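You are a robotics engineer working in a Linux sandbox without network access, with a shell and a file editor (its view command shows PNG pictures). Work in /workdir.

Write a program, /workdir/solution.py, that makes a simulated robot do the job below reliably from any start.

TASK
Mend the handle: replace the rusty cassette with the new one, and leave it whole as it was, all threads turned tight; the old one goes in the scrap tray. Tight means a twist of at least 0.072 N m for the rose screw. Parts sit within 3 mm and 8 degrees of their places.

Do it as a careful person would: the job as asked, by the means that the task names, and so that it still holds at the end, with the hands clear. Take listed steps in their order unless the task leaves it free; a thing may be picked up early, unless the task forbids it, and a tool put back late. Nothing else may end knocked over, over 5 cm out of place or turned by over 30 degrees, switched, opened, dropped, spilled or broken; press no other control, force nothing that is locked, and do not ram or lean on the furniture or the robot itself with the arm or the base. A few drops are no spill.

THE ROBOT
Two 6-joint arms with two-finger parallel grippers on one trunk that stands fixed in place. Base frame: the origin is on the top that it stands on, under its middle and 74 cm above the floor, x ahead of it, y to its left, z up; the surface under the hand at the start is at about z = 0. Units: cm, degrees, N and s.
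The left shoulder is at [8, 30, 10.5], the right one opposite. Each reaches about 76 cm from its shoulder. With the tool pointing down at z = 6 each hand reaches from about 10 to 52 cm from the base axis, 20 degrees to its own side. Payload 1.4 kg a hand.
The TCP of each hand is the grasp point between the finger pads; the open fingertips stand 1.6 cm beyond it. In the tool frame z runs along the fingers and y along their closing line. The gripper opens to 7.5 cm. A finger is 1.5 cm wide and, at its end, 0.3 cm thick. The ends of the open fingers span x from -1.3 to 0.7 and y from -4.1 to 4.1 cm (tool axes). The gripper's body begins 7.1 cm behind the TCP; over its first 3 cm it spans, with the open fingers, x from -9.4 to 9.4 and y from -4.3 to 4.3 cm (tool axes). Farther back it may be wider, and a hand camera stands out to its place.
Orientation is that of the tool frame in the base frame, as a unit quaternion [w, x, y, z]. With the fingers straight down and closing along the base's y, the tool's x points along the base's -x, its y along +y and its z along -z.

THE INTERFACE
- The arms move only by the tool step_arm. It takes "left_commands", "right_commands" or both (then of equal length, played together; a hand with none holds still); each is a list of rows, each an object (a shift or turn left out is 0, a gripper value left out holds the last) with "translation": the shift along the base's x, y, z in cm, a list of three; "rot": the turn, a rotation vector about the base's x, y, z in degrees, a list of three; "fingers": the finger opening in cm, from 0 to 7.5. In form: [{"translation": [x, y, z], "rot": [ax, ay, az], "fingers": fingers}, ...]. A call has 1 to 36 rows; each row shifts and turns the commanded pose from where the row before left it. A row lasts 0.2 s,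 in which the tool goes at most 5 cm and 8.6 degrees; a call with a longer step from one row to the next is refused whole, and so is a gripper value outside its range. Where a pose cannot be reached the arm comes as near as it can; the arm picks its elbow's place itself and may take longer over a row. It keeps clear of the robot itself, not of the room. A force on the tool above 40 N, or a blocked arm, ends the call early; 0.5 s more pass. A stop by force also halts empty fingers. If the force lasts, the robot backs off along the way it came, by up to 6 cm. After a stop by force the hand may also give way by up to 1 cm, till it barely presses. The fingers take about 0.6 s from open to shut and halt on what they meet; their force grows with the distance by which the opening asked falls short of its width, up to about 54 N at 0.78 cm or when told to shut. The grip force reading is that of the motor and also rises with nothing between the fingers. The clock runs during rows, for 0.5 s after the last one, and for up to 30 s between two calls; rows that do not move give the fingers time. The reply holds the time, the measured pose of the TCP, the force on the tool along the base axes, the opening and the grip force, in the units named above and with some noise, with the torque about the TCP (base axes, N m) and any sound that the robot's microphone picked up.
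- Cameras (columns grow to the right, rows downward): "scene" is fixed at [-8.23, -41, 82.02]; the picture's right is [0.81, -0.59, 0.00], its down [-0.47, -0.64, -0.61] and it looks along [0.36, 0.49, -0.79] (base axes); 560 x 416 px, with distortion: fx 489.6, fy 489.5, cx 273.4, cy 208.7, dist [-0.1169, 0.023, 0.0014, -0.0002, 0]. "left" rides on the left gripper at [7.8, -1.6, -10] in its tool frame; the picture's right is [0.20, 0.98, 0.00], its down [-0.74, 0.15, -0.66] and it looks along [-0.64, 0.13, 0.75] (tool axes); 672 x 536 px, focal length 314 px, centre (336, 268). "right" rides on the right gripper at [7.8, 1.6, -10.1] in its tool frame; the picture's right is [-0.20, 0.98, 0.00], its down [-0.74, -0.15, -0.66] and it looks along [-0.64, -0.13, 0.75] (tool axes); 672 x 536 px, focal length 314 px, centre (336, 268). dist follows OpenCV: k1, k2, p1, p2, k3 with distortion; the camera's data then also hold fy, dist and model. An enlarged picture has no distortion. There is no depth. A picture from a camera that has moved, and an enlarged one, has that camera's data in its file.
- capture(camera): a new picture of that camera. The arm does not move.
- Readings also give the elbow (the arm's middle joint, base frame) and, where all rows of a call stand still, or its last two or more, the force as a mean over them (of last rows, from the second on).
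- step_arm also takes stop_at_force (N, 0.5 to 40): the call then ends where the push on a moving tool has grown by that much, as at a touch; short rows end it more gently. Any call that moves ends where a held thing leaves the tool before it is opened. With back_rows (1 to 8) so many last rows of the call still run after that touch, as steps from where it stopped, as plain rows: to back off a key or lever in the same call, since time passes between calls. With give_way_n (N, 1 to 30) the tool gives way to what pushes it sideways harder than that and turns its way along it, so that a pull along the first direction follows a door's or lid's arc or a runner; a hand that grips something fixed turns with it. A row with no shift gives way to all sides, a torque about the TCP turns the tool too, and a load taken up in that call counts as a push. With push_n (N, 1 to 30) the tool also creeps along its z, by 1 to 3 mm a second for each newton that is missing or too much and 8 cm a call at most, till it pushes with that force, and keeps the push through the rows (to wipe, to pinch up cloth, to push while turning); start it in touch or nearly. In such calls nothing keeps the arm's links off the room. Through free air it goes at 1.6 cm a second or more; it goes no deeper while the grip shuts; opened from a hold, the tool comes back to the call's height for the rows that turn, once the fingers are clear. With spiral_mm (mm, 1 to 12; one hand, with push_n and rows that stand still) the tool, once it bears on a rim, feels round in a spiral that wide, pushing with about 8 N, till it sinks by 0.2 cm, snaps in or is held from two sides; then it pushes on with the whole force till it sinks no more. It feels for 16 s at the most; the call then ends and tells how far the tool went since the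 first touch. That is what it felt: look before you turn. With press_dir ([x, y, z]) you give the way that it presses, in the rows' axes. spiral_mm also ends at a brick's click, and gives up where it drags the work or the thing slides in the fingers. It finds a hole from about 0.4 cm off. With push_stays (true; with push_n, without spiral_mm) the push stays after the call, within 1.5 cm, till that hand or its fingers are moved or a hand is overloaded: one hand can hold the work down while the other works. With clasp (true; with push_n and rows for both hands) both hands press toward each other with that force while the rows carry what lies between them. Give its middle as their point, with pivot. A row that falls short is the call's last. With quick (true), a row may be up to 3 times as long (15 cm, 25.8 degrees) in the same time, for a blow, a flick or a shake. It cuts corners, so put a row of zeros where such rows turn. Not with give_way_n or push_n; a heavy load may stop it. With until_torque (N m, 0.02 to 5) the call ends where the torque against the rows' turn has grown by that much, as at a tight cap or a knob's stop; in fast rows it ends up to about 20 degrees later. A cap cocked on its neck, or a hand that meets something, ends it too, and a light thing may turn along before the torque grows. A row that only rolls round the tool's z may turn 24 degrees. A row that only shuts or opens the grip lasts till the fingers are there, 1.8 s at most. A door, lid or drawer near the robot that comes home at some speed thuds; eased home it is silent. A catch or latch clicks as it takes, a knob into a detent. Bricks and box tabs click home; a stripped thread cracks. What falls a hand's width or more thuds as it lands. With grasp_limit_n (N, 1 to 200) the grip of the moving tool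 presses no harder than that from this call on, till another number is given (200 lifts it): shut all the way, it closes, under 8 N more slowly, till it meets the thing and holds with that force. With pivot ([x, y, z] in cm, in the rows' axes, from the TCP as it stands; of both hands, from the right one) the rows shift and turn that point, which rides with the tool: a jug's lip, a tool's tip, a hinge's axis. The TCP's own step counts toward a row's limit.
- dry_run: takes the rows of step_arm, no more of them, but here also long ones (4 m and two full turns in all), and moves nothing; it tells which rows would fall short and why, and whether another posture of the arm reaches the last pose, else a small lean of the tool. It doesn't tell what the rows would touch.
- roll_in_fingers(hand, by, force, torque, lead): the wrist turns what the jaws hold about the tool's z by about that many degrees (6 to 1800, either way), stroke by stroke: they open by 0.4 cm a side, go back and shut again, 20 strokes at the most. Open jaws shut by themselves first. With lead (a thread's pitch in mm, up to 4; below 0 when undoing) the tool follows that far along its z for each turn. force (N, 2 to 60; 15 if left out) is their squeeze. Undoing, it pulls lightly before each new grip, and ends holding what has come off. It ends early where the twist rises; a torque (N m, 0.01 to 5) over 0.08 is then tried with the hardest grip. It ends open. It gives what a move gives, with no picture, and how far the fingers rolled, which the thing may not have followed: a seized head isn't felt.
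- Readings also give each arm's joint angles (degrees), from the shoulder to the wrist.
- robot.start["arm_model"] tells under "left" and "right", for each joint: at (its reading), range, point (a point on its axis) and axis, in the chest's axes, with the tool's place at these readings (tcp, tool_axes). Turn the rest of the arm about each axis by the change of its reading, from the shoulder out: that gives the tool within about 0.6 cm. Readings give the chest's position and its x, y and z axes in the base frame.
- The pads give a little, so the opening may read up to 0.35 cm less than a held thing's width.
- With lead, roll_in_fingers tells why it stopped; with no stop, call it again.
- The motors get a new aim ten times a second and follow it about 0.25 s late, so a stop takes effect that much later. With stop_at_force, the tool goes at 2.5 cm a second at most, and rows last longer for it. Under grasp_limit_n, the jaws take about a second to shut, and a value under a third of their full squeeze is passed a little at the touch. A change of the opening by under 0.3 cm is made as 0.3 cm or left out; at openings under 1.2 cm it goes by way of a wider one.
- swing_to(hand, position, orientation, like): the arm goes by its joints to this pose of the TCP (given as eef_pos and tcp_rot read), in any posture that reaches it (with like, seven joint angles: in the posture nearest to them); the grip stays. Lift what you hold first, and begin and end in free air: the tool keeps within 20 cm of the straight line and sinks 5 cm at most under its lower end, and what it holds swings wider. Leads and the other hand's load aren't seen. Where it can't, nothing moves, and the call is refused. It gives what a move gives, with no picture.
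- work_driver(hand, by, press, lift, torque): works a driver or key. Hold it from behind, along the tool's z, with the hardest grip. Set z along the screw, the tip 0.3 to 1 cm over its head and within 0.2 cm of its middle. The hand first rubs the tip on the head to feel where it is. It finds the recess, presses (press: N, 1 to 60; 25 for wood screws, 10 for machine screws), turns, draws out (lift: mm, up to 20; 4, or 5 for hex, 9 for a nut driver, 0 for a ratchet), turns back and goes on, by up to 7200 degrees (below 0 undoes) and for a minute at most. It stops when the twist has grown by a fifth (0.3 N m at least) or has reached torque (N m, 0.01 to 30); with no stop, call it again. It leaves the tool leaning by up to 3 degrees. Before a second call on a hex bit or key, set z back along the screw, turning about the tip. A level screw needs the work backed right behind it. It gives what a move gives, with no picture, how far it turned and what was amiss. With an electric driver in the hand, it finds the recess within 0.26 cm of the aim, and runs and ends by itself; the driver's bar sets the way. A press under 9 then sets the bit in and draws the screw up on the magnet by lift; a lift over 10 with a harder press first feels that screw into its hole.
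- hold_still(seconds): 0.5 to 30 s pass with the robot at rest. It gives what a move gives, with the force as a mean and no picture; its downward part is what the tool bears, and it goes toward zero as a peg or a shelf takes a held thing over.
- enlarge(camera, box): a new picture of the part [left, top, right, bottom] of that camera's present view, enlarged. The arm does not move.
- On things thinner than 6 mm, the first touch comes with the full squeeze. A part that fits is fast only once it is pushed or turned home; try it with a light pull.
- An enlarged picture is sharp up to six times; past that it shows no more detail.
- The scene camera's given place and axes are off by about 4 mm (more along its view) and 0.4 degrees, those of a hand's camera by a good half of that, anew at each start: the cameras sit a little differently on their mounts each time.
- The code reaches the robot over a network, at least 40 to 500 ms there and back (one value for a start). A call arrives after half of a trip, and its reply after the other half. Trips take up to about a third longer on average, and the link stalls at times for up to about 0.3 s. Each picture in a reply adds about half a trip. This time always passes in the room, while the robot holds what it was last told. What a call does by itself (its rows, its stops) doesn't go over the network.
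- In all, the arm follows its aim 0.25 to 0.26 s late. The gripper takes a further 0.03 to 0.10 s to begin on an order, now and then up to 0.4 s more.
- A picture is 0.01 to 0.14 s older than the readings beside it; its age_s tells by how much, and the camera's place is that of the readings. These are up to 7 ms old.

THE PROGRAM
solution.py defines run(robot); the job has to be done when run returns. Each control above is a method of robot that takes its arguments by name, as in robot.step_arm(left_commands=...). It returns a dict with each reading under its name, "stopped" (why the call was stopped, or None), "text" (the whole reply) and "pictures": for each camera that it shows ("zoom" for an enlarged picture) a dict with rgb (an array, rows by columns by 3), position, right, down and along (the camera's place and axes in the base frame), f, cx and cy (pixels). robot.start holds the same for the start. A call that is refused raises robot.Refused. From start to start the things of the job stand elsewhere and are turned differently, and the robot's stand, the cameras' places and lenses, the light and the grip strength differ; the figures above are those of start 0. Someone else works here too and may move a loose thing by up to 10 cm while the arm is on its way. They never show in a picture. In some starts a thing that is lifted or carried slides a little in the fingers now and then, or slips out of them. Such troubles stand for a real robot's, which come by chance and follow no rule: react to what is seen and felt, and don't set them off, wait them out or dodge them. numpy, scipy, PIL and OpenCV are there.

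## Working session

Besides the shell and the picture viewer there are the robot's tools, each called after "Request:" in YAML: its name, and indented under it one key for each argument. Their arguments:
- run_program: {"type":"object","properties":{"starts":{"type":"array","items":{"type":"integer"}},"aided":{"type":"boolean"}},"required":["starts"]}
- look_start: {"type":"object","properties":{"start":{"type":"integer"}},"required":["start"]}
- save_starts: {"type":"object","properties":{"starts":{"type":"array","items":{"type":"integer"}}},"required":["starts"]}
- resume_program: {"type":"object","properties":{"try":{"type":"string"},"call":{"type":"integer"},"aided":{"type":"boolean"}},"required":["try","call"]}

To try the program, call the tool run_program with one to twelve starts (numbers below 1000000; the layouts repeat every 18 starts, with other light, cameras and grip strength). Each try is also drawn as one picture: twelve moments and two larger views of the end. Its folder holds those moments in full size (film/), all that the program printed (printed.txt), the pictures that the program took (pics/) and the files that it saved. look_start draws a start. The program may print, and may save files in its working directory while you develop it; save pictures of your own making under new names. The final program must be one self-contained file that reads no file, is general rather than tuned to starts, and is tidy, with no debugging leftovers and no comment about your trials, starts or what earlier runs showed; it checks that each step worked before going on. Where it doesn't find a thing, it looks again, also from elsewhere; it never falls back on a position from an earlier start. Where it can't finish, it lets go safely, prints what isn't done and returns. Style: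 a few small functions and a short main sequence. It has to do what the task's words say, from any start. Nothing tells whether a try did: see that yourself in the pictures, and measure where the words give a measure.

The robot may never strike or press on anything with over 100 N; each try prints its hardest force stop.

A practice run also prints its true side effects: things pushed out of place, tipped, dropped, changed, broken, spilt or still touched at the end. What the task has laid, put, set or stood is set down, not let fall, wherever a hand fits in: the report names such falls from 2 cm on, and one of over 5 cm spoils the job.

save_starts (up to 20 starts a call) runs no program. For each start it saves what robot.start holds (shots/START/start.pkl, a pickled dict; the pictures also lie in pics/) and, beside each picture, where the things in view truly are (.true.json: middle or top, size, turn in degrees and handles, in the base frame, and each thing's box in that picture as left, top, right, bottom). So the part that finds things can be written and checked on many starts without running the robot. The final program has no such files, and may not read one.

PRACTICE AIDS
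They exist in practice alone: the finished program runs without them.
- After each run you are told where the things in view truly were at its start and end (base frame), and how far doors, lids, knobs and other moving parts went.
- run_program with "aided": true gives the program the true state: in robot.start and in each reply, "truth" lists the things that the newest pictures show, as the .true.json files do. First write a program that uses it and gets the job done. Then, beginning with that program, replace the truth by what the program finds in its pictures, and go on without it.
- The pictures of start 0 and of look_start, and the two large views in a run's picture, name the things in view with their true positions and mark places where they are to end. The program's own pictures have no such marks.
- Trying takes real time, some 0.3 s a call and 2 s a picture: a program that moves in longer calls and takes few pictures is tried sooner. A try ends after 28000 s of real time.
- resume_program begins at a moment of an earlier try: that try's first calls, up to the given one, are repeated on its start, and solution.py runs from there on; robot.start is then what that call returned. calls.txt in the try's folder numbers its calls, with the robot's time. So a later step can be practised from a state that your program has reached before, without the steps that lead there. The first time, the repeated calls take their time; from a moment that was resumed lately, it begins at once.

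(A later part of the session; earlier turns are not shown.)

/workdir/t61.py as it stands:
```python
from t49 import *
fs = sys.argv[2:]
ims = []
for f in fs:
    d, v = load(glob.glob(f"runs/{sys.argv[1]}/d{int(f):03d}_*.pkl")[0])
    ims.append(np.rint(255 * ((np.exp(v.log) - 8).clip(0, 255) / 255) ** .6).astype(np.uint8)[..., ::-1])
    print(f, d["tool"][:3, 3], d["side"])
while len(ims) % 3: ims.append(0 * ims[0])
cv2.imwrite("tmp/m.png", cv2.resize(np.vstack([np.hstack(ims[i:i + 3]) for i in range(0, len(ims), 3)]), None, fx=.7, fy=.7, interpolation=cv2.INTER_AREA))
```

Request:
run_program:
  starts: [334,335,336,337,338,339,340,341,342,343,344,345]

```text
start 334: the program ran to its end; ended at 1098 s after 602 calls; force stops 1, the hardest at 40 N; side effects: none; picture: runs/121_start334/film.png
truly, at the start (base frame, cm): new cassette middle [16.9, -7.6, 0.5], turned 165.0 degrees; rose cover middle [33.0, -12.5, 4.8], turned -90.0 degrees; door lever middle [33.0, -7.6, 8.1], turned -90.0 degrees; handle scrap top [43.0, 19.4, 0.4], turned -69.0 degrees; scrap tray middle [43.0, 19.4, 1.1], turned -69.0 degrees; cross screwdriver middle [26.5, 20.7, 1.5], turned -103.0 degrees; door handle leaflet middle [64.8, -12.9, 13.3], turned -83.0 degrees
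truly, at the end (base frame, cm): rose cover middle [33.0, -12.5, 4.8], turned -90.0 degrees; door lever middle [33.0, -7.6, 8.1], turned -90.0 degrees; rusty cassette middle [41.4, 19.5, 0.9], turned -30.0 degrees; cross screwdriver middle [26.5, 20.7, 1.5], turned -103.0 degrees; scrap tray middle [43.0, 19.4, 1.1], turned -69.0 degrees
The rusty cassette: the tray has moved.
The rusty cassette: the tray has moved.
RESULT ended 1098.0

start 335: the program ran to its end; ended at 956 s after 479 calls; force stops 0; side effects: none; picture: runs/121_start335/film.png
truly, at the start (base frame, cm): new cassette middle [18.8, -15.7, 0.5], turned 123.0 degrees; rose cover middle [28.0, -2.5, 4.8], turned -90.0 degrees; door lever middle [28.0, 2.4, 8.1], turned -90.0 degrees; handle scrap top [36.3, 30.4, 0.4], turned -90.0 degrees; scrap tray middle [36.3, 30.4, 1.1], turned -90.0 degrees; cross screwdriver middle [20.8, 21.8, 1.5], turned -56.0 degrees; door handle leaflet middle [60.0, -3.4, 13.3], turned -94.0 degrees
truly, at the end (base frame, cm): new cassette middle [28.0, -2.5, 4.0], turned 90.0 degrees; rose plate middle [28.0, -2.5, 4.9], turned -91.0 degrees; rose screw middle [28.0, -0.7, 4.3], turned -163.0 degrees; rose screw middle [28.0, -4.3, 4.3], turned -155.0 degrees; rose cover middle [28.0, -2.5, 4.8], turned -90.0 degrees; door lever middle [28.0, 2.4, 8.1], turned -90.0 degrees; rusty cassette middle [35.1, 30.5, 0.9], turned -90.0 degrees; handle scrap top [36.3, 30.4, 0.4], turned -90.0 degrees; scrap tray middle [36.3, 30.4, 1.1], turned -90.0 degrees; cross screwdriver middle [20.8, 21.8, 1.5], turned -56.0 degrees
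RESULT ended 956.0

start 336: the program ran to its end; ended at 1020 s after 623 calls; force stops 0; side effects: none; picture: runs/121_start336/film.png
truly, at the start (base frame, cm): new cassette middle [32.7, -25.4, 0.5], turned -123.0 degrees; rose cover middle [23.0, -22.5, 4.8], turned -90.0 degrees; door lever middle [23.0, -17.6, 8.1], turned -90.0 degrees; handle scrap top [33.5, 0.7, 0.4], turned -90.0 degrees; door handle leaflet middle [57.0, -5.0, 13.3], turned -84.0 degrees; scrap tray middle [33.5, 0.7, 1.1], turned -90.0 degrees; cross screwdriver middle [15.1, 4.8, 1.5], turned -84.0 degrees
truly, at the end (base frame, cm): new cassette middle [23.0, -22.5, 4.0], turned -90.0 degrees; rose plate middle [29.3, -28.0, 3.9], turned -135.0 degrees; rose screw middle [21.0, -28.0, 3.8], turned -75.0 degrees; rose cover middle [19.0, -15.5, 4.8], turned -60.0 degrees; door lever middle [17.3, -25.6, 2.8], turned -90.0 degrees; rusty cassette middle [33.0, 0.3, 0.9], turned -60.0 degrees; handle scrap top [33.4, 0.7, 0.4], turned -90.0 degrees; cross screwdriver middle [15.1, 4.8, 1.5], turned -84.0 degrees
The plate: something is in the way down.
The plate: its screws do not hang right.
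The plate: the right hand has lost its load on its way.
Not done, as the screws do not hang rightly in the plate: fit the plate, tighten the first screw, tighten the second screw, press on the cover, press on the lever.
RESULT ended 1020.0

start 337: the program ran to its end; ended at 1136 s after 614 calls; force stops 0; side effects: none; picture: runs/121_start337/film.png
truly, at the start (base frame, cm): new cassette middle [19.1, -21.5, 0.5], turned -31.0 degrees; rose cover middle [33.0, -17.5, 4.8], turned -90.0 degrees; door lever middle [33.0, -12.6, 8.1], turned -90.0 degrees; handle scrap top [41.1, 14.9, 0.4], turned -70.0 degrees; scrap tray middle [41.1, 14.9, 1.1], turned -70.0 degrees; cross screwdriver middle [25.4, 8.9, 1.5], turned -102.0 degrees; door handle leaflet middle [64.3, -5.1, 13.3], turned -91.0 degrees
truly, at the end (base frame, cm): rose cover middle [33.0, -17.5, 4.8], turned -90.0 degrees; door lever middle [33.0, -12.6, 8.1], turned -90.0 degrees; rusty cassette middle [40.7, 14.7, 0.9], turned -60.0 degrees; handle scrap top [41.1, 14.9, 0.4], turned -70.0 degrees; cross screwdriver middle [25.4, 8.9, 1.5], turned -102.0 degrees; scrap tray middle [41.1, 14.9, 1.1], turned -70.0 degrees
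The plate: its screws do not hang right.
The lever: something is in the way down.
The lever: something is in the way down.
RESULT ended 1135.9

start 338: the program ran to its end; ended at 1440 s after 770 calls; force stops 0; side effects: none; picture: runs/121_start338/film.png
truly, at the start (base frame, cm): new cassette middle [28.7, -20.9, 0.5], turned 159.0 degrees; rose cover middle [33.0, -7.5, 4.8], turned -90.0 degrees; door lever middle [33.0, -2.6, 8.1], turned -90.0 degrees; handle scrap top [45.5, 25.9, 0.4], turned -67.0 degrees; scrap tray middle [45.5, 25.9, 1.1], turned -67.0 degrees; cross screwdriver middle [31.9, 19.5, 1.5], turned -93.0 degrees; door handle leaflet middle [67.8, 1.9, 13.3], turned -96.0 degrees
truly, at the end (base frame, cm): new cassette middle [33.0, -7.5, 4.0], turned 90.0 degrees; rose plate middle [33.0, -7.5, 4.9], turned -90.0 degrees; rose screw middle [33.0, -5.7, 4.2], turned 57.0 degrees; rose screw middle [33.0, -9.3, 4.2], turned 40.0 degrees; rose cover middle [33.0, -7.5, 4.8], turned -90.0 degrees; door lever middle [33.0, -2.6, 8.1], turned -90.0 degrees; cross screwdriver middle [31.9, 19.5, 1.5], turned -93.0 degrees; scrap tray middle [45.5, 25.9, 1.1], turned -67.0 degrees
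The rusty cassette: the tray has moved.
The plate: a screw has missed its thread.
RESULT ended 1439.8

start 339: the program ran to its end; ended at 1167 s after 685 calls; force stops 0; side effects: none; picture: runs/121_start339/film.png
truly, at the start (base frame, cm): new cassette middle [33.9, -24.7, 0.5], turned -72.0 degrees; rose cover middle [28.0, -2.5, 4.8], turned -90.0 degrees; door lever middle [28.0, 2.4, 8.1], turned -90.0 degrees; handle scrap top [41.0, 29.5, 0.4], turned -63.0 degrees; scrap tray middle [41.0, 29.5, 1.1], turned -63.0 degrees; cross screwdriver middle [21.2, 32.2, 1.5], turned -122.0 degrees; door handle leaflet middle [57.2, -4.7, 13.3], turned -95.0 degrees
truly, at the end (base frame, cm): new cassette middle [28.0, -2.5, 4.0], turned -90.0 degrees; rose plate middle [28.0, -2.5, 4.9], turned -89.0 degrees; rose screw middle [28.0, -0.7, 4.2], turned 71.0 degrees; rose screw middle [28.0, -4.3, 4.7], turned 168.0 degrees; rose cover middle [28.0, 9.4, 4.8], turned -121.0 degrees; door lever middle [22.4, -5.8, 2.8], turned -90.0 degrees; rusty cassette middle [40.1, 29.6, 0.9], turned -30.0 degrees; handle scrap top [41.0, 29.5, 0.4], turned -63.0 degrees; cross screwdriver middle [21.2, 32.2, 1.5], turned -122.0 degrees; scrap tray middle [41.0, 29.5, 1.1], turned -63.0 degrees
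The plate: something is in the way down.
The plate: its screws do not hang right.
The plate: something is in the way down.
The plate: its screws do not hang right.
A screw: the fingers have lost the screw.
A screw: the fingers have lost the screw.
A screw: the fingers have lost the screw.
Not done, as a screw could not be turned: tighten the first screw, tighten the second screw, press on the cover, press on the lever.
RESULT ended 1167.3

start 340: the program ran to its end; ended at 1053 s after 565 calls; force stops 1, the hardest at 40 N; side effects: none; picture: runs/121_start340/film.png
truly, at the start (base frame, cm): new cassette middle [38.4, -22.4, 0.5], turned 113.0 degrees; rose cover middle [33.0, 2.5, 4.8], turned -90.0 degrees; door lever middle [33.0, 7.4, 8.1], turned -90.0 degrees; handle scrap top [49.2, 31.5, 0.4], turned -104.0 degrees; scrap tray middle [49.2, 31.5, 1.1], turned -104.0 degrees; cross screwdriver middle [20.4, 26.7, 1.5], turned -63.0 degrees; door handle leaflet middle [60.8, -1.0, 13.3], turned -98.0 degrees
truly, at the end (base frame, cm): rose plate middle [33.0, 2.5, 4.9], turned 90.0 degrees; rose cover middle [33.0, 2.5, 4.8], turned -90.0 degrees; door lever middle [33.0, 7.4, 8.1], turned -90.0 degrees; rusty cassette middle [47.7, 31.7, 0.9], turned -60.0 degrees; handle scrap top [49.2, 31.5, 0.4], turned -104.0 degrees; cross screwdriver middle [20.4, 26.7, 1.5], turned -63.0 degrees; scrap tray middle [49.2, 31.5, 1.1], turned -104.0 degrees
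The new cassette: it is not where it was.
RESULT ended 1052.9

start 341: the program ran to its end; ended at 1411 s after 630 calls; force stops 0; side effects: none; picture: runs/121_start341/film.png
truly, at the start (base frame, cm): new cassette middle [27.1, -38.9, 0.5], turned 119.0 degrees; rose cover middle [33.0, -17.5, 4.8], turned -90.0 degrees; door lever middle [33.0, -12.6, 8.1], turned -90.0 degrees; handle scrap top [50.7, 11.6, 0.4], turned -58.0 degrees; door handle leaflet middle [61.9, -22.7, 13.3], turned -106.0 degrees; scrap tray middle [50.7, 11.6, 1.1], turned -58.0 degrees; cross screwdriver middle [22.3, 1.5, 1.5], turned -106.0 degrees
truly, at the end (base frame, cm): rose cover middle [33.0, -17.5, 4.8], turned -90.0 degrees; door lever middle [33.0, -12.6, 8.1], turned -90.0 degrees; rusty cassette middle [50.0, 12.1, 0.9], turned -59.0 degrees; handle scrap top [50.7, 11.6, 0.4], turned -58.0 degrees; door handle leaflet middle [61.9, -22.7, 13.3], turned -106.0 degrees
The plate: it has slipped out of the fingers.
The lever: the right hand has lost its load on its way.
RESULT ended 1410.8

start 342: the program ran to its end; ended at 1315 s after 750 calls; force stops 0; side effects: none; picture: runs/121_start342/film.png
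truly, at the start (base frame, cm): new cassette middle [25.3, -23.7, 0.5], turned 161.0 degrees; rose cover middle [23.0, -12.5, 4.8], turned -90.0 degrees; door lever middle [23.0, -7.6, 8.1], turned -90.0 degrees; handle scrap top [33.6, 15.8, 0.4], turned -76.0 degrees; scrap tray middle [33.6, 15.8, 1.1], turned -76.0 degrees; door handle leaflet middle [54.1, 4.1, 13.3], turned -96.0 degrees; cross screwdriver middle [12.7, 7.0, 1.5], turned -109.0 degrees
truly, at the end (base frame, cm): rose cover middle [23.0, -12.5, 4.8], turned -90.0 degrees; door lever middle [23.0, -7.6, 8.1], turned -90.0 degrees; rusty cassette middle [32.9, 16.4, 0.9], turned -60.0 degrees; handle scrap top [33.6, 15.8, 0.4], turned -76.0 degrees; scrap tray middle [33.6, 15.8, 1.1], turned -76.0 degrees; cross screwdriver middle [12.7, 7.0, 1.5], turned -109.0 degrees
The cover: something is in the way down.
RESULT ended 1315.1

start 343: the program ran to its end; ended at 1099 s after 601 calls; force stops 0; side effects: none; picture: runs/121_start343/film.png
truly, at the start (base frame, cm): new cassette middle [22.5, -20.5, 0.5], turned 69.0 degrees; rose cover middle [28.0, -2.5, 4.8], turned -90.0 degrees; door lever middle [28.0, 2.4, 8.1], turned -90.0 degrees; handle scrap top [38.5, 27.8, 0.4], turned -76.0 degrees; scrap tray middle [38.5, 27.8, 1.1], turned -76.0 degrees; cross screwdriver middle [19.6, 22.6, 1.5], turned -113.0 degrees; door handle leaflet middle [57.5, -4.6, 13.3], turned -97.0 degrees
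truly, at the end (base frame, cm): new cassette middle [28.0, -2.5, 4.0], turned 90.0 degrees; rose plate middle [28.0, -2.5, 4.9], turned 90.0 degrees; rose screw middle [28.0, -4.3, 4.3], turned -132.0 degrees; rose cover middle [28.0, -2.5, 4.8], turned -72.0 degrees; door lever middle [28.0, 2.4, 8.1], turned -90.0 degrees; rusty cassette middle [37.3, 27.9, 0.9], turned 0.0 degrees; handle scrap top [38.5, 27.8, 0.4], turned -76.0 degrees; cross screwdriver middle [19.6, 22.6, 1.5], turned -113.0 degrees; scrap tray middle [38.5, 27.8, 1.1], turned -76.0 degrees
The plate: its screws do not hang right.
The cover: it is not where it was.
RESULT ended 1099.0

start 344: the program ran to its end; ended at 1138 s after 568 calls; force stops 0; side effects: none; picture: runs/121_start344/film.png
truly, at the start (base frame, cm): new cassette middle [36.4, -33.1, 0.5], turned 167.0 degrees; rose cover middle [33.0, -22.5, 4.8], turned -90.0 degrees; door lever middle [33.0, -17.6, 8.1], turned -90.0 degrees; cross screwdriver middle [32.1, 7.4, 1.5], turned -118.0 degrees; door handle leaflet middle [67.3, -19.7, 13.3], turned -91.0 degrees; scrap tray middle [49.9, 2.8, 1.1], turned -82.0 degrees
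truly, at the end (base frame, cm): rose cover middle [33.0, -22.5, 4.8], turned -90.0 degrees; door lever middle [33.0, -17.6, 8.1], turned -89.0 degrees; rusty cassette middle [49.4, 2.4, 0.9], turned -60.0 degrees; handle scrap top [49.9, 2.8, 0.4], turned -82.0 degrees; cross screwdriver middle [32.1, 7.4, 1.5], turned -118.0 degrees
The cover: something is in the way down.
RESULT ended 1138.2

start 345: the program ran to its end; ended at 1081 s after 569 calls; force stops 0; side effects: none; picture: runs/121_start345/film.png
truly, at the start (base frame, cm): new cassette middle [31.5, -44.4, 0.5], turned -88.0 degrees; rose cover middle [23.0, -17.5, 4.8], turned -90.0 degrees; door lever middle [23.0, -12.6, 8.1], turned -90.0 degrees; scrap tray middle [31.2, 17.5, 1.1], turned -98.0 degrees; door handle leaflet middle [53.7, -8.4, 13.3], turned -101.0 degrees; cross screwdriver middle [11.0, 10.6, 1.5], turned -94.0 degrees
truly, at the end (base frame, cm): rose cover middle [23.0, -17.5, 4.8], turned -90.0 degrees; door lever middle [23.0, -12.6, 8.1], turned -90.0 degrees; rusty cassette middle [29.6, 17.9, 0.9], turned -30.0 degrees; handle scrap top [31.2, 17.5, 0.4], turned -98.0 degrees; scrap tray middle [31.2, 17.5, 1.1], turned -98.0 degrees; cross screwdriver middle [11.0, 10.6, 1.5], turned -94.0 degrees
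RESULT ended 1081.1
```

```bash
cd /workdir; sed -n '/STEP 11/,$p' runs/121_start336/log.txt | grep -v "^   door" | cut -c1-190 | head -70
```

```text
=== STEP 11 mount_plate after call 297 t 594.0
   see plate [ 6.46 14.33  3.64] 45 -> [-0.06  0.1  -0.05] [ 0.1 -0.1 -0.1] 0.9 | err None 
   hang [-0.02 -0.01] [-0.02  0.01] [0.   0.38]
PLAN plate right yaw 45 lean 0 597.7 call 302
   see plate [ 6.4  14.43  3.59] 45 -> [ 0.01 -0.01  0.01] [-0.1  0.1 -0.3] 0.94 | err None 
   lowered [ 0.   1.2 -0.9] [-0.04 -0.1   0.08] [0.07 0.02 0.1 ]
   gripped 4.83 [0.09 0.09 0.02] [-0.06  0.02  0.  ]
   lifted 4.83 [-0.1 -0.9 -0.7] [-0.2  -0.06  0.13]
   to [0.  0.  4.5] 0 yaw 0 610.5 call 311
   carry [ 8.   8.   8.   8.   8.   8.   8.   8.   8.   8.   8.   8.   9.8 11.3 11.3 13.1 11.3]
   see plate [0.16 0.14 9.42] 0 -> [-0.09 -0.04  0.01] [-0.2  0.1  0. ] 0.87 | err None 
   lowered [-0.5 -0.4 -0.2] [0.05 0.01 0.05] [ 0.04 -0.3  -0.08]
   see plate [0.06 0.01 7.55] -0 -> [-0.01  0.01  0.  ] [ 0.1 -0.1  0. ] 0.88 | err None 
   own [-0.02 -0.01] [-0.03 -0.02] yaw 0.1 amiss 0.39
   lowered [-0.1 -1.2 -0.3] [-0.38 -0.25 -0.09] [-0.6   0.35  0.24]
   turn 4 read [-0.38 -0.25  1.81] bend [ 0.01 -0.13  0.02 -0.22 -0.04 -0.12] turn [ 0.82 -0.32 -0.12] [-0.1 -1.2 -0.3]
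   turn 4 read [-0.35 -0.29  1.76] bend [-0.02 -0.06  0.02 -0.23  0.03  0.06] turn [ 0.51  0.08 -0.07] [ 0.4 -0.4  0.4]
   turn 4 read [-0.35 -0.29  1.78] bend [ 0.02 -0.1   0.02 -0.21 -0.02 -0.06] turn [-0.18 -0.19  0.16] [-1.1 -1.3 -1.6]
   turn 4 read [-0.36 -0.27  1.78] bend [ 0.02 -0.1   0.02 -0.21 -0.03 -0.07] turn [-0.19 -0.18  0.16] [-0.6 -0.9 -1.1]
   turn 4 read [-0.37 -0.23  1.85] bend [-0.   -0.13  0.02 -0.2  -0.   -0.12] turn [ 0.13  0.01 -0.13] [-0.6 -1.7 -1.9]
   see plate [0.03 0.17 6.35] 0 -> [ 0.04 -0.01 -0.01] [-0.2  0.   0. ] 0.8 | err None 
   own [-0.02  0.  ] [-0.03 -0.02] yaw 0.1 amiss 0.57
   lowered [-0.2 -1.4  0.6] [-0.35 -0.23 -0.01] [-0.24  0.04  0.24]
   turn 4 read [-0.35 -0.23  1.14] bend [ 0.   -0.13  0.02 -0.21 -0.   -0.1 ] turn [ 0.46 -0.03 -0.14] [-0.2 -1.4  0.6]
   turn 3 read [-0.31 -0.3   1.  ] bend [ 0.01 -0.06 -0.01 -0.28 -0.01  0.  ] turn [ 0.2   0.09 -0.01] [ 0.1 -0.8 -0.4]
   turn 4 read [-0.33 -0.24  1.  ] bend [ 0.01 -0.13 -0.   -0.24  0.02 -0.09] turn [ 0.15  0.18 -0.03] [ 0.2 -2.6 -1.3]
   turn 3 read [-0.31 -0.26  1.  ] bend [ 0.01 -0.11 -0.01 -0.28  0.01 -0.05] turn [0.19 0.07 0.03] [-1.6 -2.2 -1.9]
   see plate [0.09 0.14 5.5 ] 0 -> [-0.02  0.01  0.02] [ 0.1 -0.   0. ] 0.87 | err None 
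   stop: stopped in row 2 (right hand): the force on the tool changed by as much as was a [0.24 0.35 6.79]
   lowered [-0.8 -0.7  0. ] [-0.22 -0.08  0.39] [ 1.32 -0.1   0.49]
   stop: stopped in row 2 (right hand): the force on the tool changed by as much as was a [0.25 0.32 6.8 ]
   lowered [0.7 0.2 1.9] [-0.21 -0.1   0.4 ] [1.1  0.02 0.6 ]
   stop: stopped in row 3 (right hand): the force on the tool changed by as much as was a [0.24 0.31 6.82]
   lowered [ 1.  -0.1  2.7] [-0.21 -0.11  0.43] [0.3  0.15 0.7 ]
The plate: something is in the way down.
   to [0.  0.  4.5] 0 yaw 0 651.0 call 346
   carry [11.3 11.3]
   see plate [0.14 0.08 9.28] 0 -> [-0.22 -0.24 -0.4 ] [-1.8 -0.1 -0.5] 0.86 | err None 
   lowered [  1.3 -14.7   3.4] [-0.31 -1.19 -0.2 ] [-4.02  0.51  1.45]
   see plate [-0.33 -1.36  7.32] 1 -> None 0.86 | err None []
   own [nan nan] [nan nan] yaw nan amiss nan
The plate: its screws do not hang right.
   to [ 6.44 -5.44  3.5 ] -45 yaw -45 663.8 call 355
   carry [13.4 13.4 13.4 11.9 11.9  8.6  8.6  8.6  8.3  8.3  8.3  8.3]
   stop: stopped in row 4 (right hand): the held thing left the tool; the commanded pose  [ 0.6   1.81 13.34]
The plate: the right hand has lost its load on its way.
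   see plate [0.35 1.8  3.5 ] 0 -> None 0.86 | err None []
   see plate [0.  0.  4.5] 0 -> [-0.01 -0.02  0.06] [0.1 0.1 0. ] 0.91 | err None 
PLAN plate right yaw 45 lean 0 676.9 call 365
   see plate [-0.01 -0.02  4.56] -0 -> [ 0.01  0.   -0.01] [-0.1  0.   0. ] 0.9 | err None 
   lowered [-0.1  0.6 -0.2] [-0.08  0.09 -0.11] [-0.14  0.08  0.34]
   gripped 4.86 [-0.21  0.67  0.04] [0.07 0.02 0.03]
   see plate [-0.07 -0.05  4.53] -0 -> [ 0.11 -0.01  0.04] [-0. -0. -0.] 0.72 | err None 
   turn 4 read [-0.33 -0.25 -0.11] bend [-0.07 -0.07  0.   -0.06 -0.06 -0.09] turn [ 0.09 -0.68  0.21] [-1.9  0.6  0.1]
   turn 4 read [-0.33 -0.23 -0.06] bend [-0.06 -0.09 -0.01 -0.08  0.   -0.09] turn [ 0.1  -0.12 -0.1 ] [-0.5  0.1  0.6]
   lifted 4.86 [ 0.2 -0.4 -0.7] [0.09 0.04 0.21]
   to [ 6.44 -5.44  3.5 ] -45 yaw 0 701.4 call 382
   carry [11.3 11.3 11.3 11.3 11.3 11.3  8.3  8.   8.   8.   8.   8.   8. ]
   see plate [ 6.37 -5.53  6.64] -45 -> [0.01 0.1  0.  ] [ 0.1  0.  -0.1] 0.85 | err None 
   lowered [-0.2  0.8 -0.3] [-0.03 -0.03 -0.02] [-0.03  0.09  0.08]
   see plate [ 6.44 -5.44  3.5 ] -45 -> [-0.06 -0.08 -0.02] [-0.1  0.2  0. ] 0.95 | err None 
   see plate [ 6.38 -5.52  3.48] -45 -> [ 0.01 -0.01 -0.  ] [-0.  -0.1  0.4] 0.95 | err None 
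   hang [-0.13 -0.16] [-0.14 -0.08] [0.13 3.04]
   see plate [ 6.39 -5.54  3.48] -45 -> [-0.    0.04  0.02] [ 0.3 -0.2 -0.3] 0.93 | err None 
   see plate [ 6.38 -5.49  3.5 ] -45 -> [ 0.   -0.   -0.01] [0.  0.  0.1] 0.91 | err None 
   see plate [ 6.39 -5.49  3.49] -45 -> [-0.01  0.04 -0.  ] [-0.1  0.  -0.1] 0.91 | err None 
   pushed 1.67 nan [nan nan] [ 0.04 -0.07 -0.03]
   see plate [ 6.38 -5.45  3.49] -45 -> [ 0.03 -0.18  0.01] [-0.2  0.2 -0.2] 0.95 | err None 
   hang [-0.14 -0.16] [-0.12 -0.09] [-0.27  2.96]
   see plate [ 6.41 -5.63  3.5 ] -45 -> [-0.01  0.14  0.02] [ 0.2 -0.2  0.1] 0.9 | err None 
```

```bash
cd /workdir; sed -n '/STEP 11/,$p' runs/121_start339/log.txt | grep -vE "^   door|back" | cut -c1-170 | head -130
```

```text
=== STEP 11 mount_plate after call 292 t 559.9
   see plate [-6.44 14.45  3.52] -45 -> [ 0.01 -0.08  0.04] [0.  0.2 0.1] 0.95 | err None 
   hang [ 0.01 -0.02] [ 0.03 -0.03] [-0.27  0.64]
PLAN plate left yaw -30 lean 0 569.5 call 298
   see plate [-6.43 14.37  3.56] -45 -> [-0.02  0.05 -0.  ] [-0.  -0.1 -0.1] 0.95 | err None 
   lowered [ 0.5 -0.3  0.2] [-0.02  0.03  0.01] [-0.18 -0.06  0.  ]
   gripped 4.86 [-0.1  -0.23  1.66] [0.05 0.06 0.01]
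   lifted 4.86 [-0.1  0.  -1. ] [-0.06  0.06  0.2 ]
   to [0.  0.  4.5] 0 yaw 15 578.8 call 305
   carry [ 8.   8.   8.   8.9  8.9  8.9 10.7 10.7 10.7 10.7 10.7  8.9  8.6  8.   8.   8.3  9.8 11.3 11.3 13.1 13.1 13.1 11.3]
   see plate [0.09 0.14 9.29] -0 -> [-0.    0.02  0.04] [-0.4 -0.2 -0.1] 0.85 | err None 
   lowered [ 0.8 -1.5 -0.5] [-0.04 -0.03  0.13] [0.29 0.33 0.03]
   see plate [-0.05 -0.02  7.63] 0 -> [ 0.01 -0.01 -0.  ] [ 0. -0. -0.] 0.85 | err None 
   own [ 0.  -0.1] [-0.03 -0.07] yaw 0.5 amiss 1.23
   lowered [ 0.  -1.3 -1.2] [-0.22 -0.23  0.11] [-0.1   0.77  0.09]
   turn 4 read [-0.22 -0.23  2.01] bend [-0.11 -0.14  0.05 -0.11  0.03 -0.12] turn [ 0.21 -0.8   0.03] [ 0.  -1.3 -1.2]
   turn 4 read [-0.22 -0.24  1.95] bend [-0.1  -0.13  0.06 -0.1   0.07 -0.11] turn [ 0.37 -0.34 -0.1 ] [ 0.2 -1.5 -0.2]
   turn 4 read [-0.25 -0.25  1.96] bend [-0.11 -0.1   0.05 -0.08  0.08 -0.1 ] turn [0.17 0.21 0.02] [ 0.7 -1.8  0. ]
   turn 4 read [-0.25 -0.24  2.01] bend [-0.11 -0.13  0.07 -0.13  0.04 -0.1 ] turn [-0.11  0.1   0.03] [-0.7  0.3 -1.1]
   see plate [0.15 0.17 6.51] 1 -> [ 0.01 -0.   -0.02] [ 0. -0. -0.] 0.82 | err None 
   own [ 0.01 -0.09] [-0.02 -0.07] yaw 0.5 amiss 1.06
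   lowered [-0.6 -2.  -0.4] [-0.24 -0.24  0.21] [ 0.25 -0.16  0.07]
   turn 4 read [-0.24 -0.24  1.36] bend [-0.08 -0.13  0.09 -0.1  -0.01 -0.11] turn [-0.14  0.18  0.04] [-0.6 -2.  -0.4]
   turn 4 read [-0.24 -0.26  1.26] bend [-0.07 -0.12  0.08 -0.11 -0.06 -0.11] turn [-0.09 -0.13  0.04] [-2.4  0.5 -0.6]
   see plate [0.16 0.15 5.76] 1 -> [-0.04  0.01  0.02] [ 0. -0. -0.] 0.79 | err None 
   stop: stopped in row 2 (left hand): the force on the tool changed by as much as was as [0.26 0.04 6.82]
   lowered [-0.9  1.   0.8] [-0.14 -0.34  0.44] [ 0.1  -0.13  2.16]
   stop: stopped in row 3 (left hand): the force on the tool changed by as much as was as [0.25 0.04 6.82]
   lowered [-1.   2.6 -1.4] [-0.14 -0.35  0.43] [0.05 0.2  2.97]
   stop: stopped in row 3 (left hand): the force on the tool changed by as much as was as [0.25 0.04 6.84]
   lowered [ 1.5 -0.3  2.7] [-0.15 -0.34  0.45] [-0.65  0.25  2.53]
The plate: something is in the way down.
   to [0.  0.  4.5] -180 yaw -165 622.0 call 336
   carry [11.3 11.3 13.1 11.3 11.3 11.3 11.3 11.3 11.3 11.3  8.   8.   8.   8.   8.   8.   8.   8.   8.   9.8  9.8 11.3 11.3 11.3 11.3 13.1 13.1 13.1 11.3 11.3]
   see plate [0.05 0.21 9.  ] -180 -> [ 0.32 -0.02  0.3 ] [-8.9  1.5 -3.5] 0.88 | err None 
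   lowered [ 0.  -0.4 -1.1] [-0.04  0.11  0.14] [-0.05 -0.28 -0.15]
   see plate [-0.04  0.11  7.64] -180 -> [-0.02  0.02 -0.02] [ 0.   0.2 -0. ] 0.82 | err None 
   own [-0.05 -0.12] [-0.03 -0.04] yaw -0.3 amiss 1.67
The plate: its screws do not hang right.
   to [-6.44 14.44  3.5 ] -45 yaw -26 638.3 call 346
   carry [11.  12.8 12.5 10.1  8.9  8.6  8.6 10.4 10.4 10.4 10.1 10.1 10.1 10.1 10.1 10.1  8.6  7.7  7.7  7.7]
   see plate [-6.31 14.62  6.99] -45 -> [-0.09  0.01  0.  ] [ 0.1  0.1 -0.1] 0.86 | err None 
   lowered [-0.3  1.3  6.3] [-0.1   0.01  0.06] [ 0.26 -0.02 -0.  ]
   see plate [-6.44 14.44  3.5 ] -45 -> [-0.08  0.04  0.13] [0.2 0.4 0.1] 0.89 | err None 
   see plate [-6.52 14.48  3.63] -45 -> [ 0.12  0.06 -0.08] [-0.2 -0.  -0.3] 0.95 | err None 
   hang [-0.04 -0.09] [ 0.02 -0.02] [-0.92  1.67]
   see plate [-6.39 14.54  3.55] -45 -> [-0.02 -0.08  0.02] [ 0.1 -0.   0.4] 0.88 | err None 
   see plate [-6.42 14.46  3.57] -45 -> [ 0.01 -0.02  0.02] [-0.  -0.  -0.2] 0.84 | err None 
   see plate [-6.41 14.44  3.59] -45 -> [-0.06 -0.04  0.01] [-0.  0.  0.] 0.82 | err None 
   pushed 1.67 -0.083 [0.05 0.07] [0.   0.11 0.01]
   see plate [-6.46 14.41  3.6 ] -45 -> [ 0.03  0.01 -0.  ] [-0.1  0.1 -0.1] 0.93 | err None 
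   hang [0.04 0.07] [ 0.   -0.02] [0.53 2.02]
   see plate [-6.44 14.42  3.59] -45 -> [-0.02  0.05  0.02] [ 0.3 -0.1  0.2] 0.87 | err None 
   see plate [-6.46 14.47  3.61] -45 -> [-0.01  0.03  0.  ] [ 0.   0.  -0.2] 0.85 | err None 
   see plate [-6.47 14.5   3.62] -45 -> [0.02 0.   0.  ] [-0.1  0.  -0.2] 0.84 | err None 
   pushed 1.67 0.076 [0.04 0.07] [-0.02 -0.04 -0.01]
   see plate [-6.45 14.5   3.62] -45 -> [-0. -0.  0.] [-0.   0.  -0.2] 0.84 | err None 
   pushed 1.53 -0.035 [-0.01 -0.03] [-0.01 -0.05 -0.01]
   see plate [-6.45 14.5   3.62] -45 -> [ 0.06 -0.04 -0.06] [ 0.1 -0.   0.5] 0.94 | err None 
   hang [-0.02 -0.03] [ 0.   -0.02] [-0.27  0.65]
PLAN plate left yaw -30 lean 0 703.9 call 401
   see plate [-6.4  14.46  3.56] -45 -> [-0.03  0.06  0.01] [ 0.  -0.1  0.4] 0.94 | err None 
   lowered [0.2 0.9 0.2] [-0.18  0.    0.04] [0.25 0.16 0.19]
   gripped 4.86 [-0.3   0.14 -0.02] [-0.02 -0.02 -0.06]
   lifted 4.86 [-0.3 -0.2 -1.1] [-0.1  -0.09  0.02]
   to [0.  0.  4.5] 0 yaw 15 717.3 call 412
   carry [ 8.   8.   8.   8.9  8.9  8.9 10.7 10.7 10.7 10.7 10.7  8.9  8.6  8.   8.   8.3  9.8 11.3 11.3 13.1 13.1 13.1 11.3]
   see plate [ 0.16 -0.09  9.33] 0 -> [-0.11  0.02 -0.04] [-0.2  0.1 -0.5] 0.86 | err None 
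   lowered [ 1.7 -1.2 -0.3] [-0.01  0.04 -0.07] [ 0.15  0.15 -0.19]
   see plate [-0.02  0.05  7.43] -0 -> [ 0.02 -0.02 -0.02] [ 0.1 -0.1 -0. ] 0.84 | err None 
   own [-0.03 -0.09] [-0.02 -0.08] yaw -0.1 amiss 1.18
   lowered [-0.3 -2.5  0.1] [-0.2  -0.21 -0.01] [-0.39  0.48  0.07]
   turn 4 read [-0.2  -0.21  1.89] bend [-0.11 -0.15  0.07 -0.07 -0.   -0.16] turn [ 0.46 -0.48  0.1 ] [-0.3 -2.5  0.1]
   turn 4 read [-0.21 -0.22  1.9 ] bend [-0.11 -0.11  0.05 -0.09  0.03 -0.17] turn [ 0.46 -0.4   0.1 ] [ 0.1 -0.1 -0.8]
   turn 4 read [-0.23 -0.22  1.9 ] bend [-0.12 -0.12  0.03 -0.1   0.07 -0.15] turn [ 0.28  0.14 -0.02] [-0.3 -1.6 -0.5]
   turn 4 read [-0.22 -0.19  1.96] bend [-0.15 -0.14  0.07 -0.16  0.04 -0.18] turn [0.13 0.02 0.01] [-1.4  0.6 -1.1]
   see plate [0.19 0.21 6.46] 0 -> [ 0.02 -0.03  0.02] [0.  0.1 0. ] 0.82 | err None 
   own [-0.02 -0.09] [-0.02 -0.08] yaw 0.0 amiss 1.17
   lowered [ 0.3 -1.4  0.7] [-0.2  -0.25  0.21] [0.06 0.01 0.03]
   turn 4 read [-0.2  -0.25  1.36] bend [-0.11 -0.13  0.1  -0.14 -0.01 -0.16] turn [0.08 0.   0.12] [ 0.3 -1.4  0.7]
   see plate [0.2  0.15 5.86] 0 -> [-0.05  0.01 -0.  ] [-0. -0. -0.] 0.82 | err None 
   lowered [ 2.2 -2.5 11.4] [-0.3  -0.29  0.32] [-0.09  0.08  0.84]
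   lowered [ 1.67 -2.76 11.69] [-0.3  -0.29  0.32] [-0.09  0.08  0.85]
   lowered [ 1.44 -2.59 11.64] [-0.3  -0.3   0.33] [-0.09  0.08  0.85]
The plate: something is in the way down.
   to [0.  0.  4.5] -180 yaw -165 759.2 call 441
   carry [11.3 11.3 13.1 11.3 11.3 11.3 11.3 11.3 11.3  8.3  8.3  8.3  8.   8.   8.   8.   8.   8.   8.   9.8  9.8 11.3 11.3 11.3 11.3 13.1 13.1 13.1 11.3 11.3]
   see plate [-0.13  0.19  9.09] -180 -> [-0.05 -0.15 -0.13] [-6.4  4.5 -1.2] 0.84 | err None 
   lowered [ 0.  -1.1  0. ] [-0.04  0.06  0.05] [-0.1   0.04  0.22]
   see plate [-0.04  0.05  7.55] -180 -> [ 0.01  0.04 -0.04] [ 0.   0.4 -0. ] 0.78 | err None 
   own [-0.12 -0.09] [-0.24 -0.08] yaw 1.9 amiss 3.54
The plate: its screws do not hang right.
   to [-6.44 14.44  3.5 ] -45 yaw -28 776.9 call 449
   carry [11.6 13.1 13.1 10.1  8.9  9.2  9.2 11.  11.  11.  10.7 10.7 10.7 10.7 10.7 10.7  8.9  8.3  8.3  8.3]
   see plate [-6.17 14.42  6.9 ] -45 -> [-0.04 -0.04  0.03] [0.1 0.  0.1] 0.84 | err None 
   stop: stopped in row 7 (left hand): the force on the tool changed by as much as was as [-6.2  14.48  5.7 ]
   lowered [0.  0.5 0.3] [-0.05  0.04  0.12] [0.05 0.15 0.28]
   see plate [-6.44 14.44  3.5 ] -45 -> [-0.05  0.04  0.14] [0.4 0.5 0.1] 0.9 | err None 
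   see plate [-6.49 14.48  3.64] -45 -> [ 0.09 -0.15 -0.05] [-0.5 -0.1 -0.3] 0.96 | err None 
   hang [-0.1  -0.05] [-0.2  -0.06] [1.59 3.5 ]
   see plate [-6.4  14.34  3.59] -45 -> [0.01 0.13 0.02] [0.  0.  0.4] 0.88 | err None 
   see plate [-6.39 14.47  3.61] -45 -> [-0.03 -0.01  0.03] [ 0.1 -0.1 -0.4] 0.89 | err None 
   see plate [-6.42 14.46  3.64] -45 -> [-0.04 -0.01 -0.01] [-0.  -0.   0.2] 0.87 | err None 
   pushed 1.67 -0.005 [0.   0.01] [0.04 0.08 0.02]
   see plate [-6.46 14.45  3.63] -45 -> [ 0.06 -0.12 -0.06] [-0.1  0.2 -0.1] 0.96 | err None 
   hang [-0.11 -0.05] [0.01 0.01] [-1.86  1.32]
   see plate [-6.4  14.33  3.58] -45 -> [0.   0.12 0.05] [ 0.3 -0.1 -0. ] 0.86 | err None 
   see plate [-6.4  14.45  3.63] -45 -> [-0.06 -0.03 -0.01] [ 0.   0.  -0.1] 0.84 | err None 
   see plate [-6.46 14.42  3.62] -45 -> [-0.04 -0.04 -0.02] [-0.  -0.1  0.2] 0.83 | err None 
   pushed 1.67 0.024 [-0.01 -0.02] [ 0.02  0.05 -0.02]
   see plate [-6.49 14.38  3.6 ] -45 -> [ 0.01  0.02 -0.01] [ 0.  -0.   0.1] 0.82 | err None 
   pushed 1.63 -0.033 [0.04 0.  ] [ 0.01  0.04 -0.02]
   see plate [-6.49 14.4   3.59] -45 -> [ 0.12 -0.01 -0.06] [-0.  0.  0.] 0.95 | err None 
   hang [0.02 0.01] [0. 0.] [0.27 0.2 ]
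PLAN plate left yaw -30 lean 0 851.1 call 507
   see plate [-6.37 14.39  3.53] -45 -> [-0.03  0.04  0.03] [ 0.1 -0.2  0. ] 0.94 | err None 
   lowered [-0.6 -0.8  0.8] [-0.03  0.02  0.02] [ 0.1   0.27 -0.14]
   gripped 4.86 [0.13 0.01 0.69] [0.03 0.02 0.01]
   lifted 4.86 [ 1.2  0.5 -1. ] [-0.05 -0.01  0.11]
   to [0.  0.  4.5] 0 yaw 15 860.5 call 514
   carry [ 8.   8.   8.9  8.9  8.9  8.9 10.7 10.7 10.7 10.7 10.7  8.9  8.6  8.   8.   8.3  9.8 11.3 11.3 13.1 13.1 13.1 11.3]
   see plate [-0.02  0.13  9.27] 0 -> [-0.01 -0.02  0.05] [-0.2 -0.3  0. ] 0.85 | err None 
   lowered [ 0.2 -0.8 -0.7] [ 0.03  0.02 -0.17] [ 0.31 -0.08  0.22]
   see plate [0.04 0.03 7.33] 0 -> [-0.03  0.03 -0.04] [ 0.1 -0.  -0. ] 0.78 | err None 
   own [ 0.02 -0.04] [-0.02 -0.05] yaw 0.7 amiss 0.6
   lowered [-1.5 -1.5 -0.3] [-0.21 -0.25 -0.03] [-0.31  0.63  0.04]
   turn 4 read [-0.21 -0.25  1.87] bend [-0.12 -0.1   0.08 -0.08  0.05 -0.19] turn [ 0.39 -0.68  0.15] [-1.5 -1.5 -0.3]
   turn 4 read [-0.22 -0.24  1.87] bend [-0.15 -0.11  0.05 -0.13  0.08 -0.17] turn [ 0.17 -0.38  0.14] [-1.3 -1.2 -0.1]
   turn 4 read [-0.23 -0.25  1.85] bend [-0.12 -0.1   0.08 -0.13  0.1  -0.18] turn [-0.1  -0.09  0.16] [-0.9 -1.3 -0.5]
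   see plate [0.17 0.16 6.35] 1 -> [ 0.   -0.03 -0.  ] [-0.1  0.   0. ] 0.81 | err None 
```

```bash
cd /workdir; for f in runs/{09[0-9],1[0-2][0-9]}_start*/printed.txt; do if grep -qE "plate: (something is in the way|a screw has missed|its screws do not)" $f; then echo "$(dirname $f | cut -d/ -f2): $(grep -E '^The plate|^Not done|^A screw|^RESULT' $f | sed -E 's/The plate: something is in the way down./WAY/; s/The plate: its screws do not hang right./HANG/; s/The plate: a screw has missed its thread./MISS/; s/The plate: //; s/A screw: the fingers have lost the screw./LOSTSCREW/; s/(Not done)[^:]*:.*/NOTDONE/' | uniq -c | awk '{c=$1; $1=""; printf "%s%s;", $0, (c>1?"x"c:"")}' | cut -c1-170)"; fi; done
```

```text
091_start242:  it has slipped out of the fingers.; MISSx2; HANG; MISS; HANGx4; NOTDONE; RESULT ended 1085.6;
091_start246:  MISSx3; RESULT ended 1365.0;
091_start249:  MISSx2; HANG; the left hand was stopped on its way.; HANGx4; NOTDONE; RESULT ended 833.3;
093_start252:  HANG; WAY; RESULT ended 1319.9;
093_start253:  HANG; MISS; RESULT ended 1545.9;
093_start255:  MISS; HANG; MISS; RESULT ended 1624.4;
093_start256:  MISSx2; it has slipped out of the fingers.; HANG; RESULT ended 1618.0;
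093_start260:  HANG; NOTDONE; RESULT ended 1027.0;
094_start266:  it has slipped out of the fingers.; HANGx2; RESULT ended 1391.8;
098_start278:  it has slipped out of the fingers.; MISS; NOTDONE; RESULT ended 957.8;
111_start299:  A screw: the fingers do not come down round the screw.; WAY;
111_start304:  MISS;
111_start305:  it has slipped out of the fingers.; HANG;
111_start307:  HANG; MISS;
112_start314:  MISS; RESULT ended 1087.2;
114_start322:  it has slipped out of the fingers.; HANG; NOTDONE; RESULT ended 1220.1;
114_start332:  MISS; RESULT ended 1085.5;
114_start333:  HANG; RESULT ended 1200.5;
121_start336:  WAY; HANG; the right hand has lost its load on its way.; NOTDONE; RESULT ended 1020.0;
121_start337:  HANG; RESULT ended 1135.9;
121_start338:  MISS; RESULT ended 1439.8;
121_start339:  WAY; HANG; WAY; HANG; LOSTSCREWx3; NOTDONE; RESULT ended 1167.3;
121_start343:  HANG; RESULT ended 1099.0;
```

```bash
cd /workdir; sed -n '/STEP 12/,$p' runs/121_start339/log.txt | grep -vE "^   door" | cut -c1-170 | grep -vE "back" | head -30; echo; sed -n '/STEP 11/,/STEP 12/p' runs/121_start339/log.txt | grep -vE "^   door|back" | cut -c1-170 | tail -12; sed -n '/STEP 12/,$p' runs/121_start339/log.txt | grep back | cut -c1-150 | head -12
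```

```text
=== STEP 12 tries after call 541 t 898.8
SCREW 1.8 right 72.0 -88.0 904.8 call 542
   stop: stopped in row 5 (right hand): the force on the tool changed by as much as was a [-0.02  1.78  7.18]
   touch [ 0.3 -0.5  0.3] [-0.02  1.78  7.18]
   stop: stopped in row 3 (right hand): the force on the tool changed by as much as was a [-0.05  1.8   7.17]
   touch [-0.5  0.1 -1.2] [-0.05  1.8   7.17]
   stop: stopped in row 4 (right hand): the force on the tool changed by as much as was a [-0.05  1.78  7.13]
   touch [-0.1 -0.9  0.3] [-0.05  1.78  7.13]
     [ 0.11 -0.02  0.12] 5.83 [-1.4 -0.4  0.4] 0.01 0.72 928.9
     [ 0.1  -0.05 -0.08] 5.68 [ 1.1  1.1 -1.1] 0.01 0.72 1006.5
     [-0.41 -0.09  0.23] 5.65 [0.  1.  1.9] 0.0 0.0 1016.4
     [ 0.1   0.03 -0.17] 5.65 [ 1.4  1.1 -1.5] -0.01 0.78 1025.8
     [-0.04 -0.28  0.25] 5.62 [1.9 0.2 3.2] -0.03 0.0 1036.6
     [ 0.1   0.02 -0.01] 5.62 [1.6 1.2 1.1] -0.03 0.72 1047.0
   stop: stopped in row 7 (right hand): the held thing left the tool; the commanded pose  [-0.05  1.46  7.45]
     [-0.05 -0.34  0.26] 5.59 [-1.8  0.8 -0.3] -0.03 0.0 1057.0
   stop: stopped in row 9 (right hand): the held thing left the tool; the commanded pose  [-0.05  1.75  7.46]
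     [-0.05 -0.05  0.27] 5.59 [ 0.3 -0.5  0.2] 0.04 0.0 1063.1
     [-0.12  0.26  0.23] 5.59 [0.6 1.  0.7] 0.0 0.0 1071.0
A screw: the fingers have lost the screw.
SCREW 1.8 right 72.0 -88.0 1074.2 call 630
   stop: stopped in row 4 (right hand): the force on the tool changed by as much as was a [-0.11  1.8   7.12]
   touch [-0.7 -0.8  0.7] [-0.11  1.8   7.12]
   stop: stopped in row 4 (right hand): the force on the tool changed by as much as was a [-0.03  1.79  7.13]
   touch [ 0.4 -0.6 -1.3] [-0.03  1.79  7.13]
   stop: stopped in row 5 (right hand): the force on the tool changed by as much as was a [-0.09  1.82  7.1 ]
   touch [-0.6  0.2  0.3] [-0.09  1.82  7.1 ]
     [ 0.13 -0.17  0.14] 5.8 [ 0.2  1.1 -0.2] 0.02 0.0 1098.8
     [ 0.05 -0.09  0.04] 5.8 [0.  0.9 0.1] -0.01 0.0 1106.2
     [-0.01 -0.16  0.07] 5.8 [-0.8 -1.5 -0.8] 0.03 0.0 1114.6

   turn 4 read [-0.21 -0.25  1.87] bend [-0.12 -0.1   0.08 -0.08  0.05 -0.19] turn [ 0.39 -0.68  0.15] [-1.5 -1.5 -0.3]
   turn 4 read [-0.22 -0.24  1.87] bend [-0.15 -0.11  0.05 -0.13  0.08 -0.17] turn [ 0.17 -0.38  0.14] [-1.3 -1.2 -0.1]
   turn 4 read [-0.23 -0.25  1.85] bend [-0.12 -0.1   0.08 -0.13  0.1  -0.18] turn [-0.1  -0.09  0.16] [-0.9 -1.3 -0.5]
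   see plate [0.17 0.16 6.35] 1 -> [ 0.   -0.03 -0.  ] [-0.1  0.   0. ] 0.81 | err None 
   own [ 0.03 -0.03] [-0.02 -0.03] yaw 0.7 amiss 0.78
   lowered [-0.5 -0.6  1.1] [-0.23 -0.28  0.06] [0.05 0.02 0.02]
   turn 4 read [-0.23 -0.28  1.21] bend [-0.12 -0.11  0.12 -0.11  0.04 -0.17] turn [ 0.07 -0.06  0.14] [-0.5 -0.6  1.1]
   see plate [0.17 0.12 5.71] 1 -> [ 0.    0.02 -0.01] [ 0.1 -0.1 -0. ] 0.8 | err None 
   lowered [-0.6 -1.1  0.3] [-0.25 -0.26 -0.05] [ 0.05 -0.1   0.01]
   see plate [0.  0.  4.5] 0 -> [ 0.09  0.09 -0.08] [ 0.1  0.2 -0. ] 0.93 | err None 
HEADS 6.2 [array([0.03, 0.  , 0.  ]), array([0.03, 0.01, 0.  ])]
=== STEP 12 tries after call 541 t 898.8
  | back [-0.11  0.28 -0.14] [0.1 1.  1.1]   door right 2 of 2 2.6 [ 0.02  0.1  -0.11] [-0.14  0.15  0.05]
  | back [-0.01  0.01  0.01] [-0.6  1.6 -1.3]     [ 0.16 -0.05  0.12] 5.83 [-0.7 -0.5  1.3] 0.0 0.76 935.5
  | back [0.17 0.06 0.01] [ 0.8  1.4 -0.4]     [ 0.02 -0.04  0.07] 5.83 [0.2 2.6 0.5] 0.01 0.72 941.9
  | back [ 0.11  0.04 -0.01] [-0.6  2.  -0.1]     [ 0.05 -0.02  0.14] 5.83 [-1.2 -0.7 -0.2] 0.02 0.74 948.3
  | back [ 0.15  0.03 -0.07] [0.3 0.8 0.6]     [ 0.   -0.02  0.06] 5.83 [-0.1  0.4  0.9] 0.01 0.74 954.8
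  | back [ 0.12  0.04 -0.07] [0.9 1.8 0.2]     [0.08 0.   0.08] 5.83 [1.3 1.4 2.3] -0.03 0.74 961.2
  | back [ 0.14  0.05 -0.1 ] [-0.2  1.7  0.8]     [ 0.03 -0.   -0.03] 5.82 [-0.4  2.3  2.3] 0.01 0.76 967.4
  | back [ 0.13  0.07 -0.04] [-0.8  2.6  1.1]     [ 0.08 -0.01 -0.03] 5.79 [-2.1  0.7 -3.4] 0.07 0.72 974.1
  | back [ 0.12  0.04 -0.11] [-1.4 -0.4 -1.2]     [ 0.08  0.   -0.03] 5.75 [ 0.3  1.1 -0.2] 0.02 0.72 980.7
  | back [ 0.18  0.06 -0.08] [0.4 1.3 1.2]     [ 0.06 -0.04  0.06] 5.71 [ 0.5  0.6 -0.2] 0.02 0.74 990.4
  | back [-0.17  0.04 -0.14] [-0.2  2.4  1.9]     [-0.05 -0.16  0.23] 5.68 [-0.4 -0.2  0.3] -0.01 0.0 998.1
  | back [ 0.03 -0.08  0.07] [0.  1.3 1.6]   door right 2 of 2 0.1 [0.01 0.01 0.01] [ 0.03 -0.01 -0.02]
```

```bash
cd /workdir; export OMP_NUM_THREADS=1; ls runs/121_start336/d*_{held,last,down}.pkl | sed 's/.*\///' | tr '\n' ' '; echo;  ls runs/121_start339/d*_{held,last,down}.pkl | sed 's/.*\///' | tr '\n' ' '; grep -n "HEARD" runs/121_start336/log.txt
```

```text
d011_held.pkl d014_held.pkl d019_held.pkl d020_held.pkl d025_held.pkl d028_held.pkl d033_held.pkl d034_held.pkl d035_held.pkl d036_held.pkl d037_last.pkl d038_down.pkl d039_held.pkl d040_held.pkl d045_held.pkl d046_held.pkl 
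d019_held.pkl d022_held.pkl d025_held.pkl d026_held.pkl d031_held.pkl d035_held.pkl d040_held.pkl d041_held.pkl d042_held.pkl d043_held.pkl d044_last.pkl d045_down.pkl d046_held.pkl d047_held.pkl d048_held.pkl d064_held.pkl d065_held.pkl d066_held.pkl d067_held.pkl d068_last.pkl d069_down.pkl d070_held.pkl d071_held.pkl d072_held.pkl d088_held.pkl d089_held.pkl d090_held.pkl d091_held.pkl d092_last.pkl d093_down.pkl 23:   HEARD pop at 63.1
38:   HEARD pop at 99.5
```

```bash
cd /workdir; export OMP_NUM_THREADS=1; python3 t61.py 121_start336 36 37 38 39 40 41; cp tmp/m.png tmp/m1.png; python3 t61.py 121_start339 45 46 47 69 70 71; cp tmp/m.png tmp/m2.png
```

```text
36 [0.1 0.2 7.4] right
37 [0.1 0.2 7.4] right
38 [0.3 0.4 6.8] right
39 [ 0.2  0.1 11.2] right
40 [-0.  -1.   9.6] right
41 [-1.5  0.8 15. ] right
45 [0.3 0.2 6.8] left
46 [ 0.1  0.2 10.9] left
47 [-0.4 -0.1  9.2] left
69 [0.2 0.2 6.8] left
70 [-0.2  0.2 11. ] left
71 [-0.2 -0.   9.6] left
```

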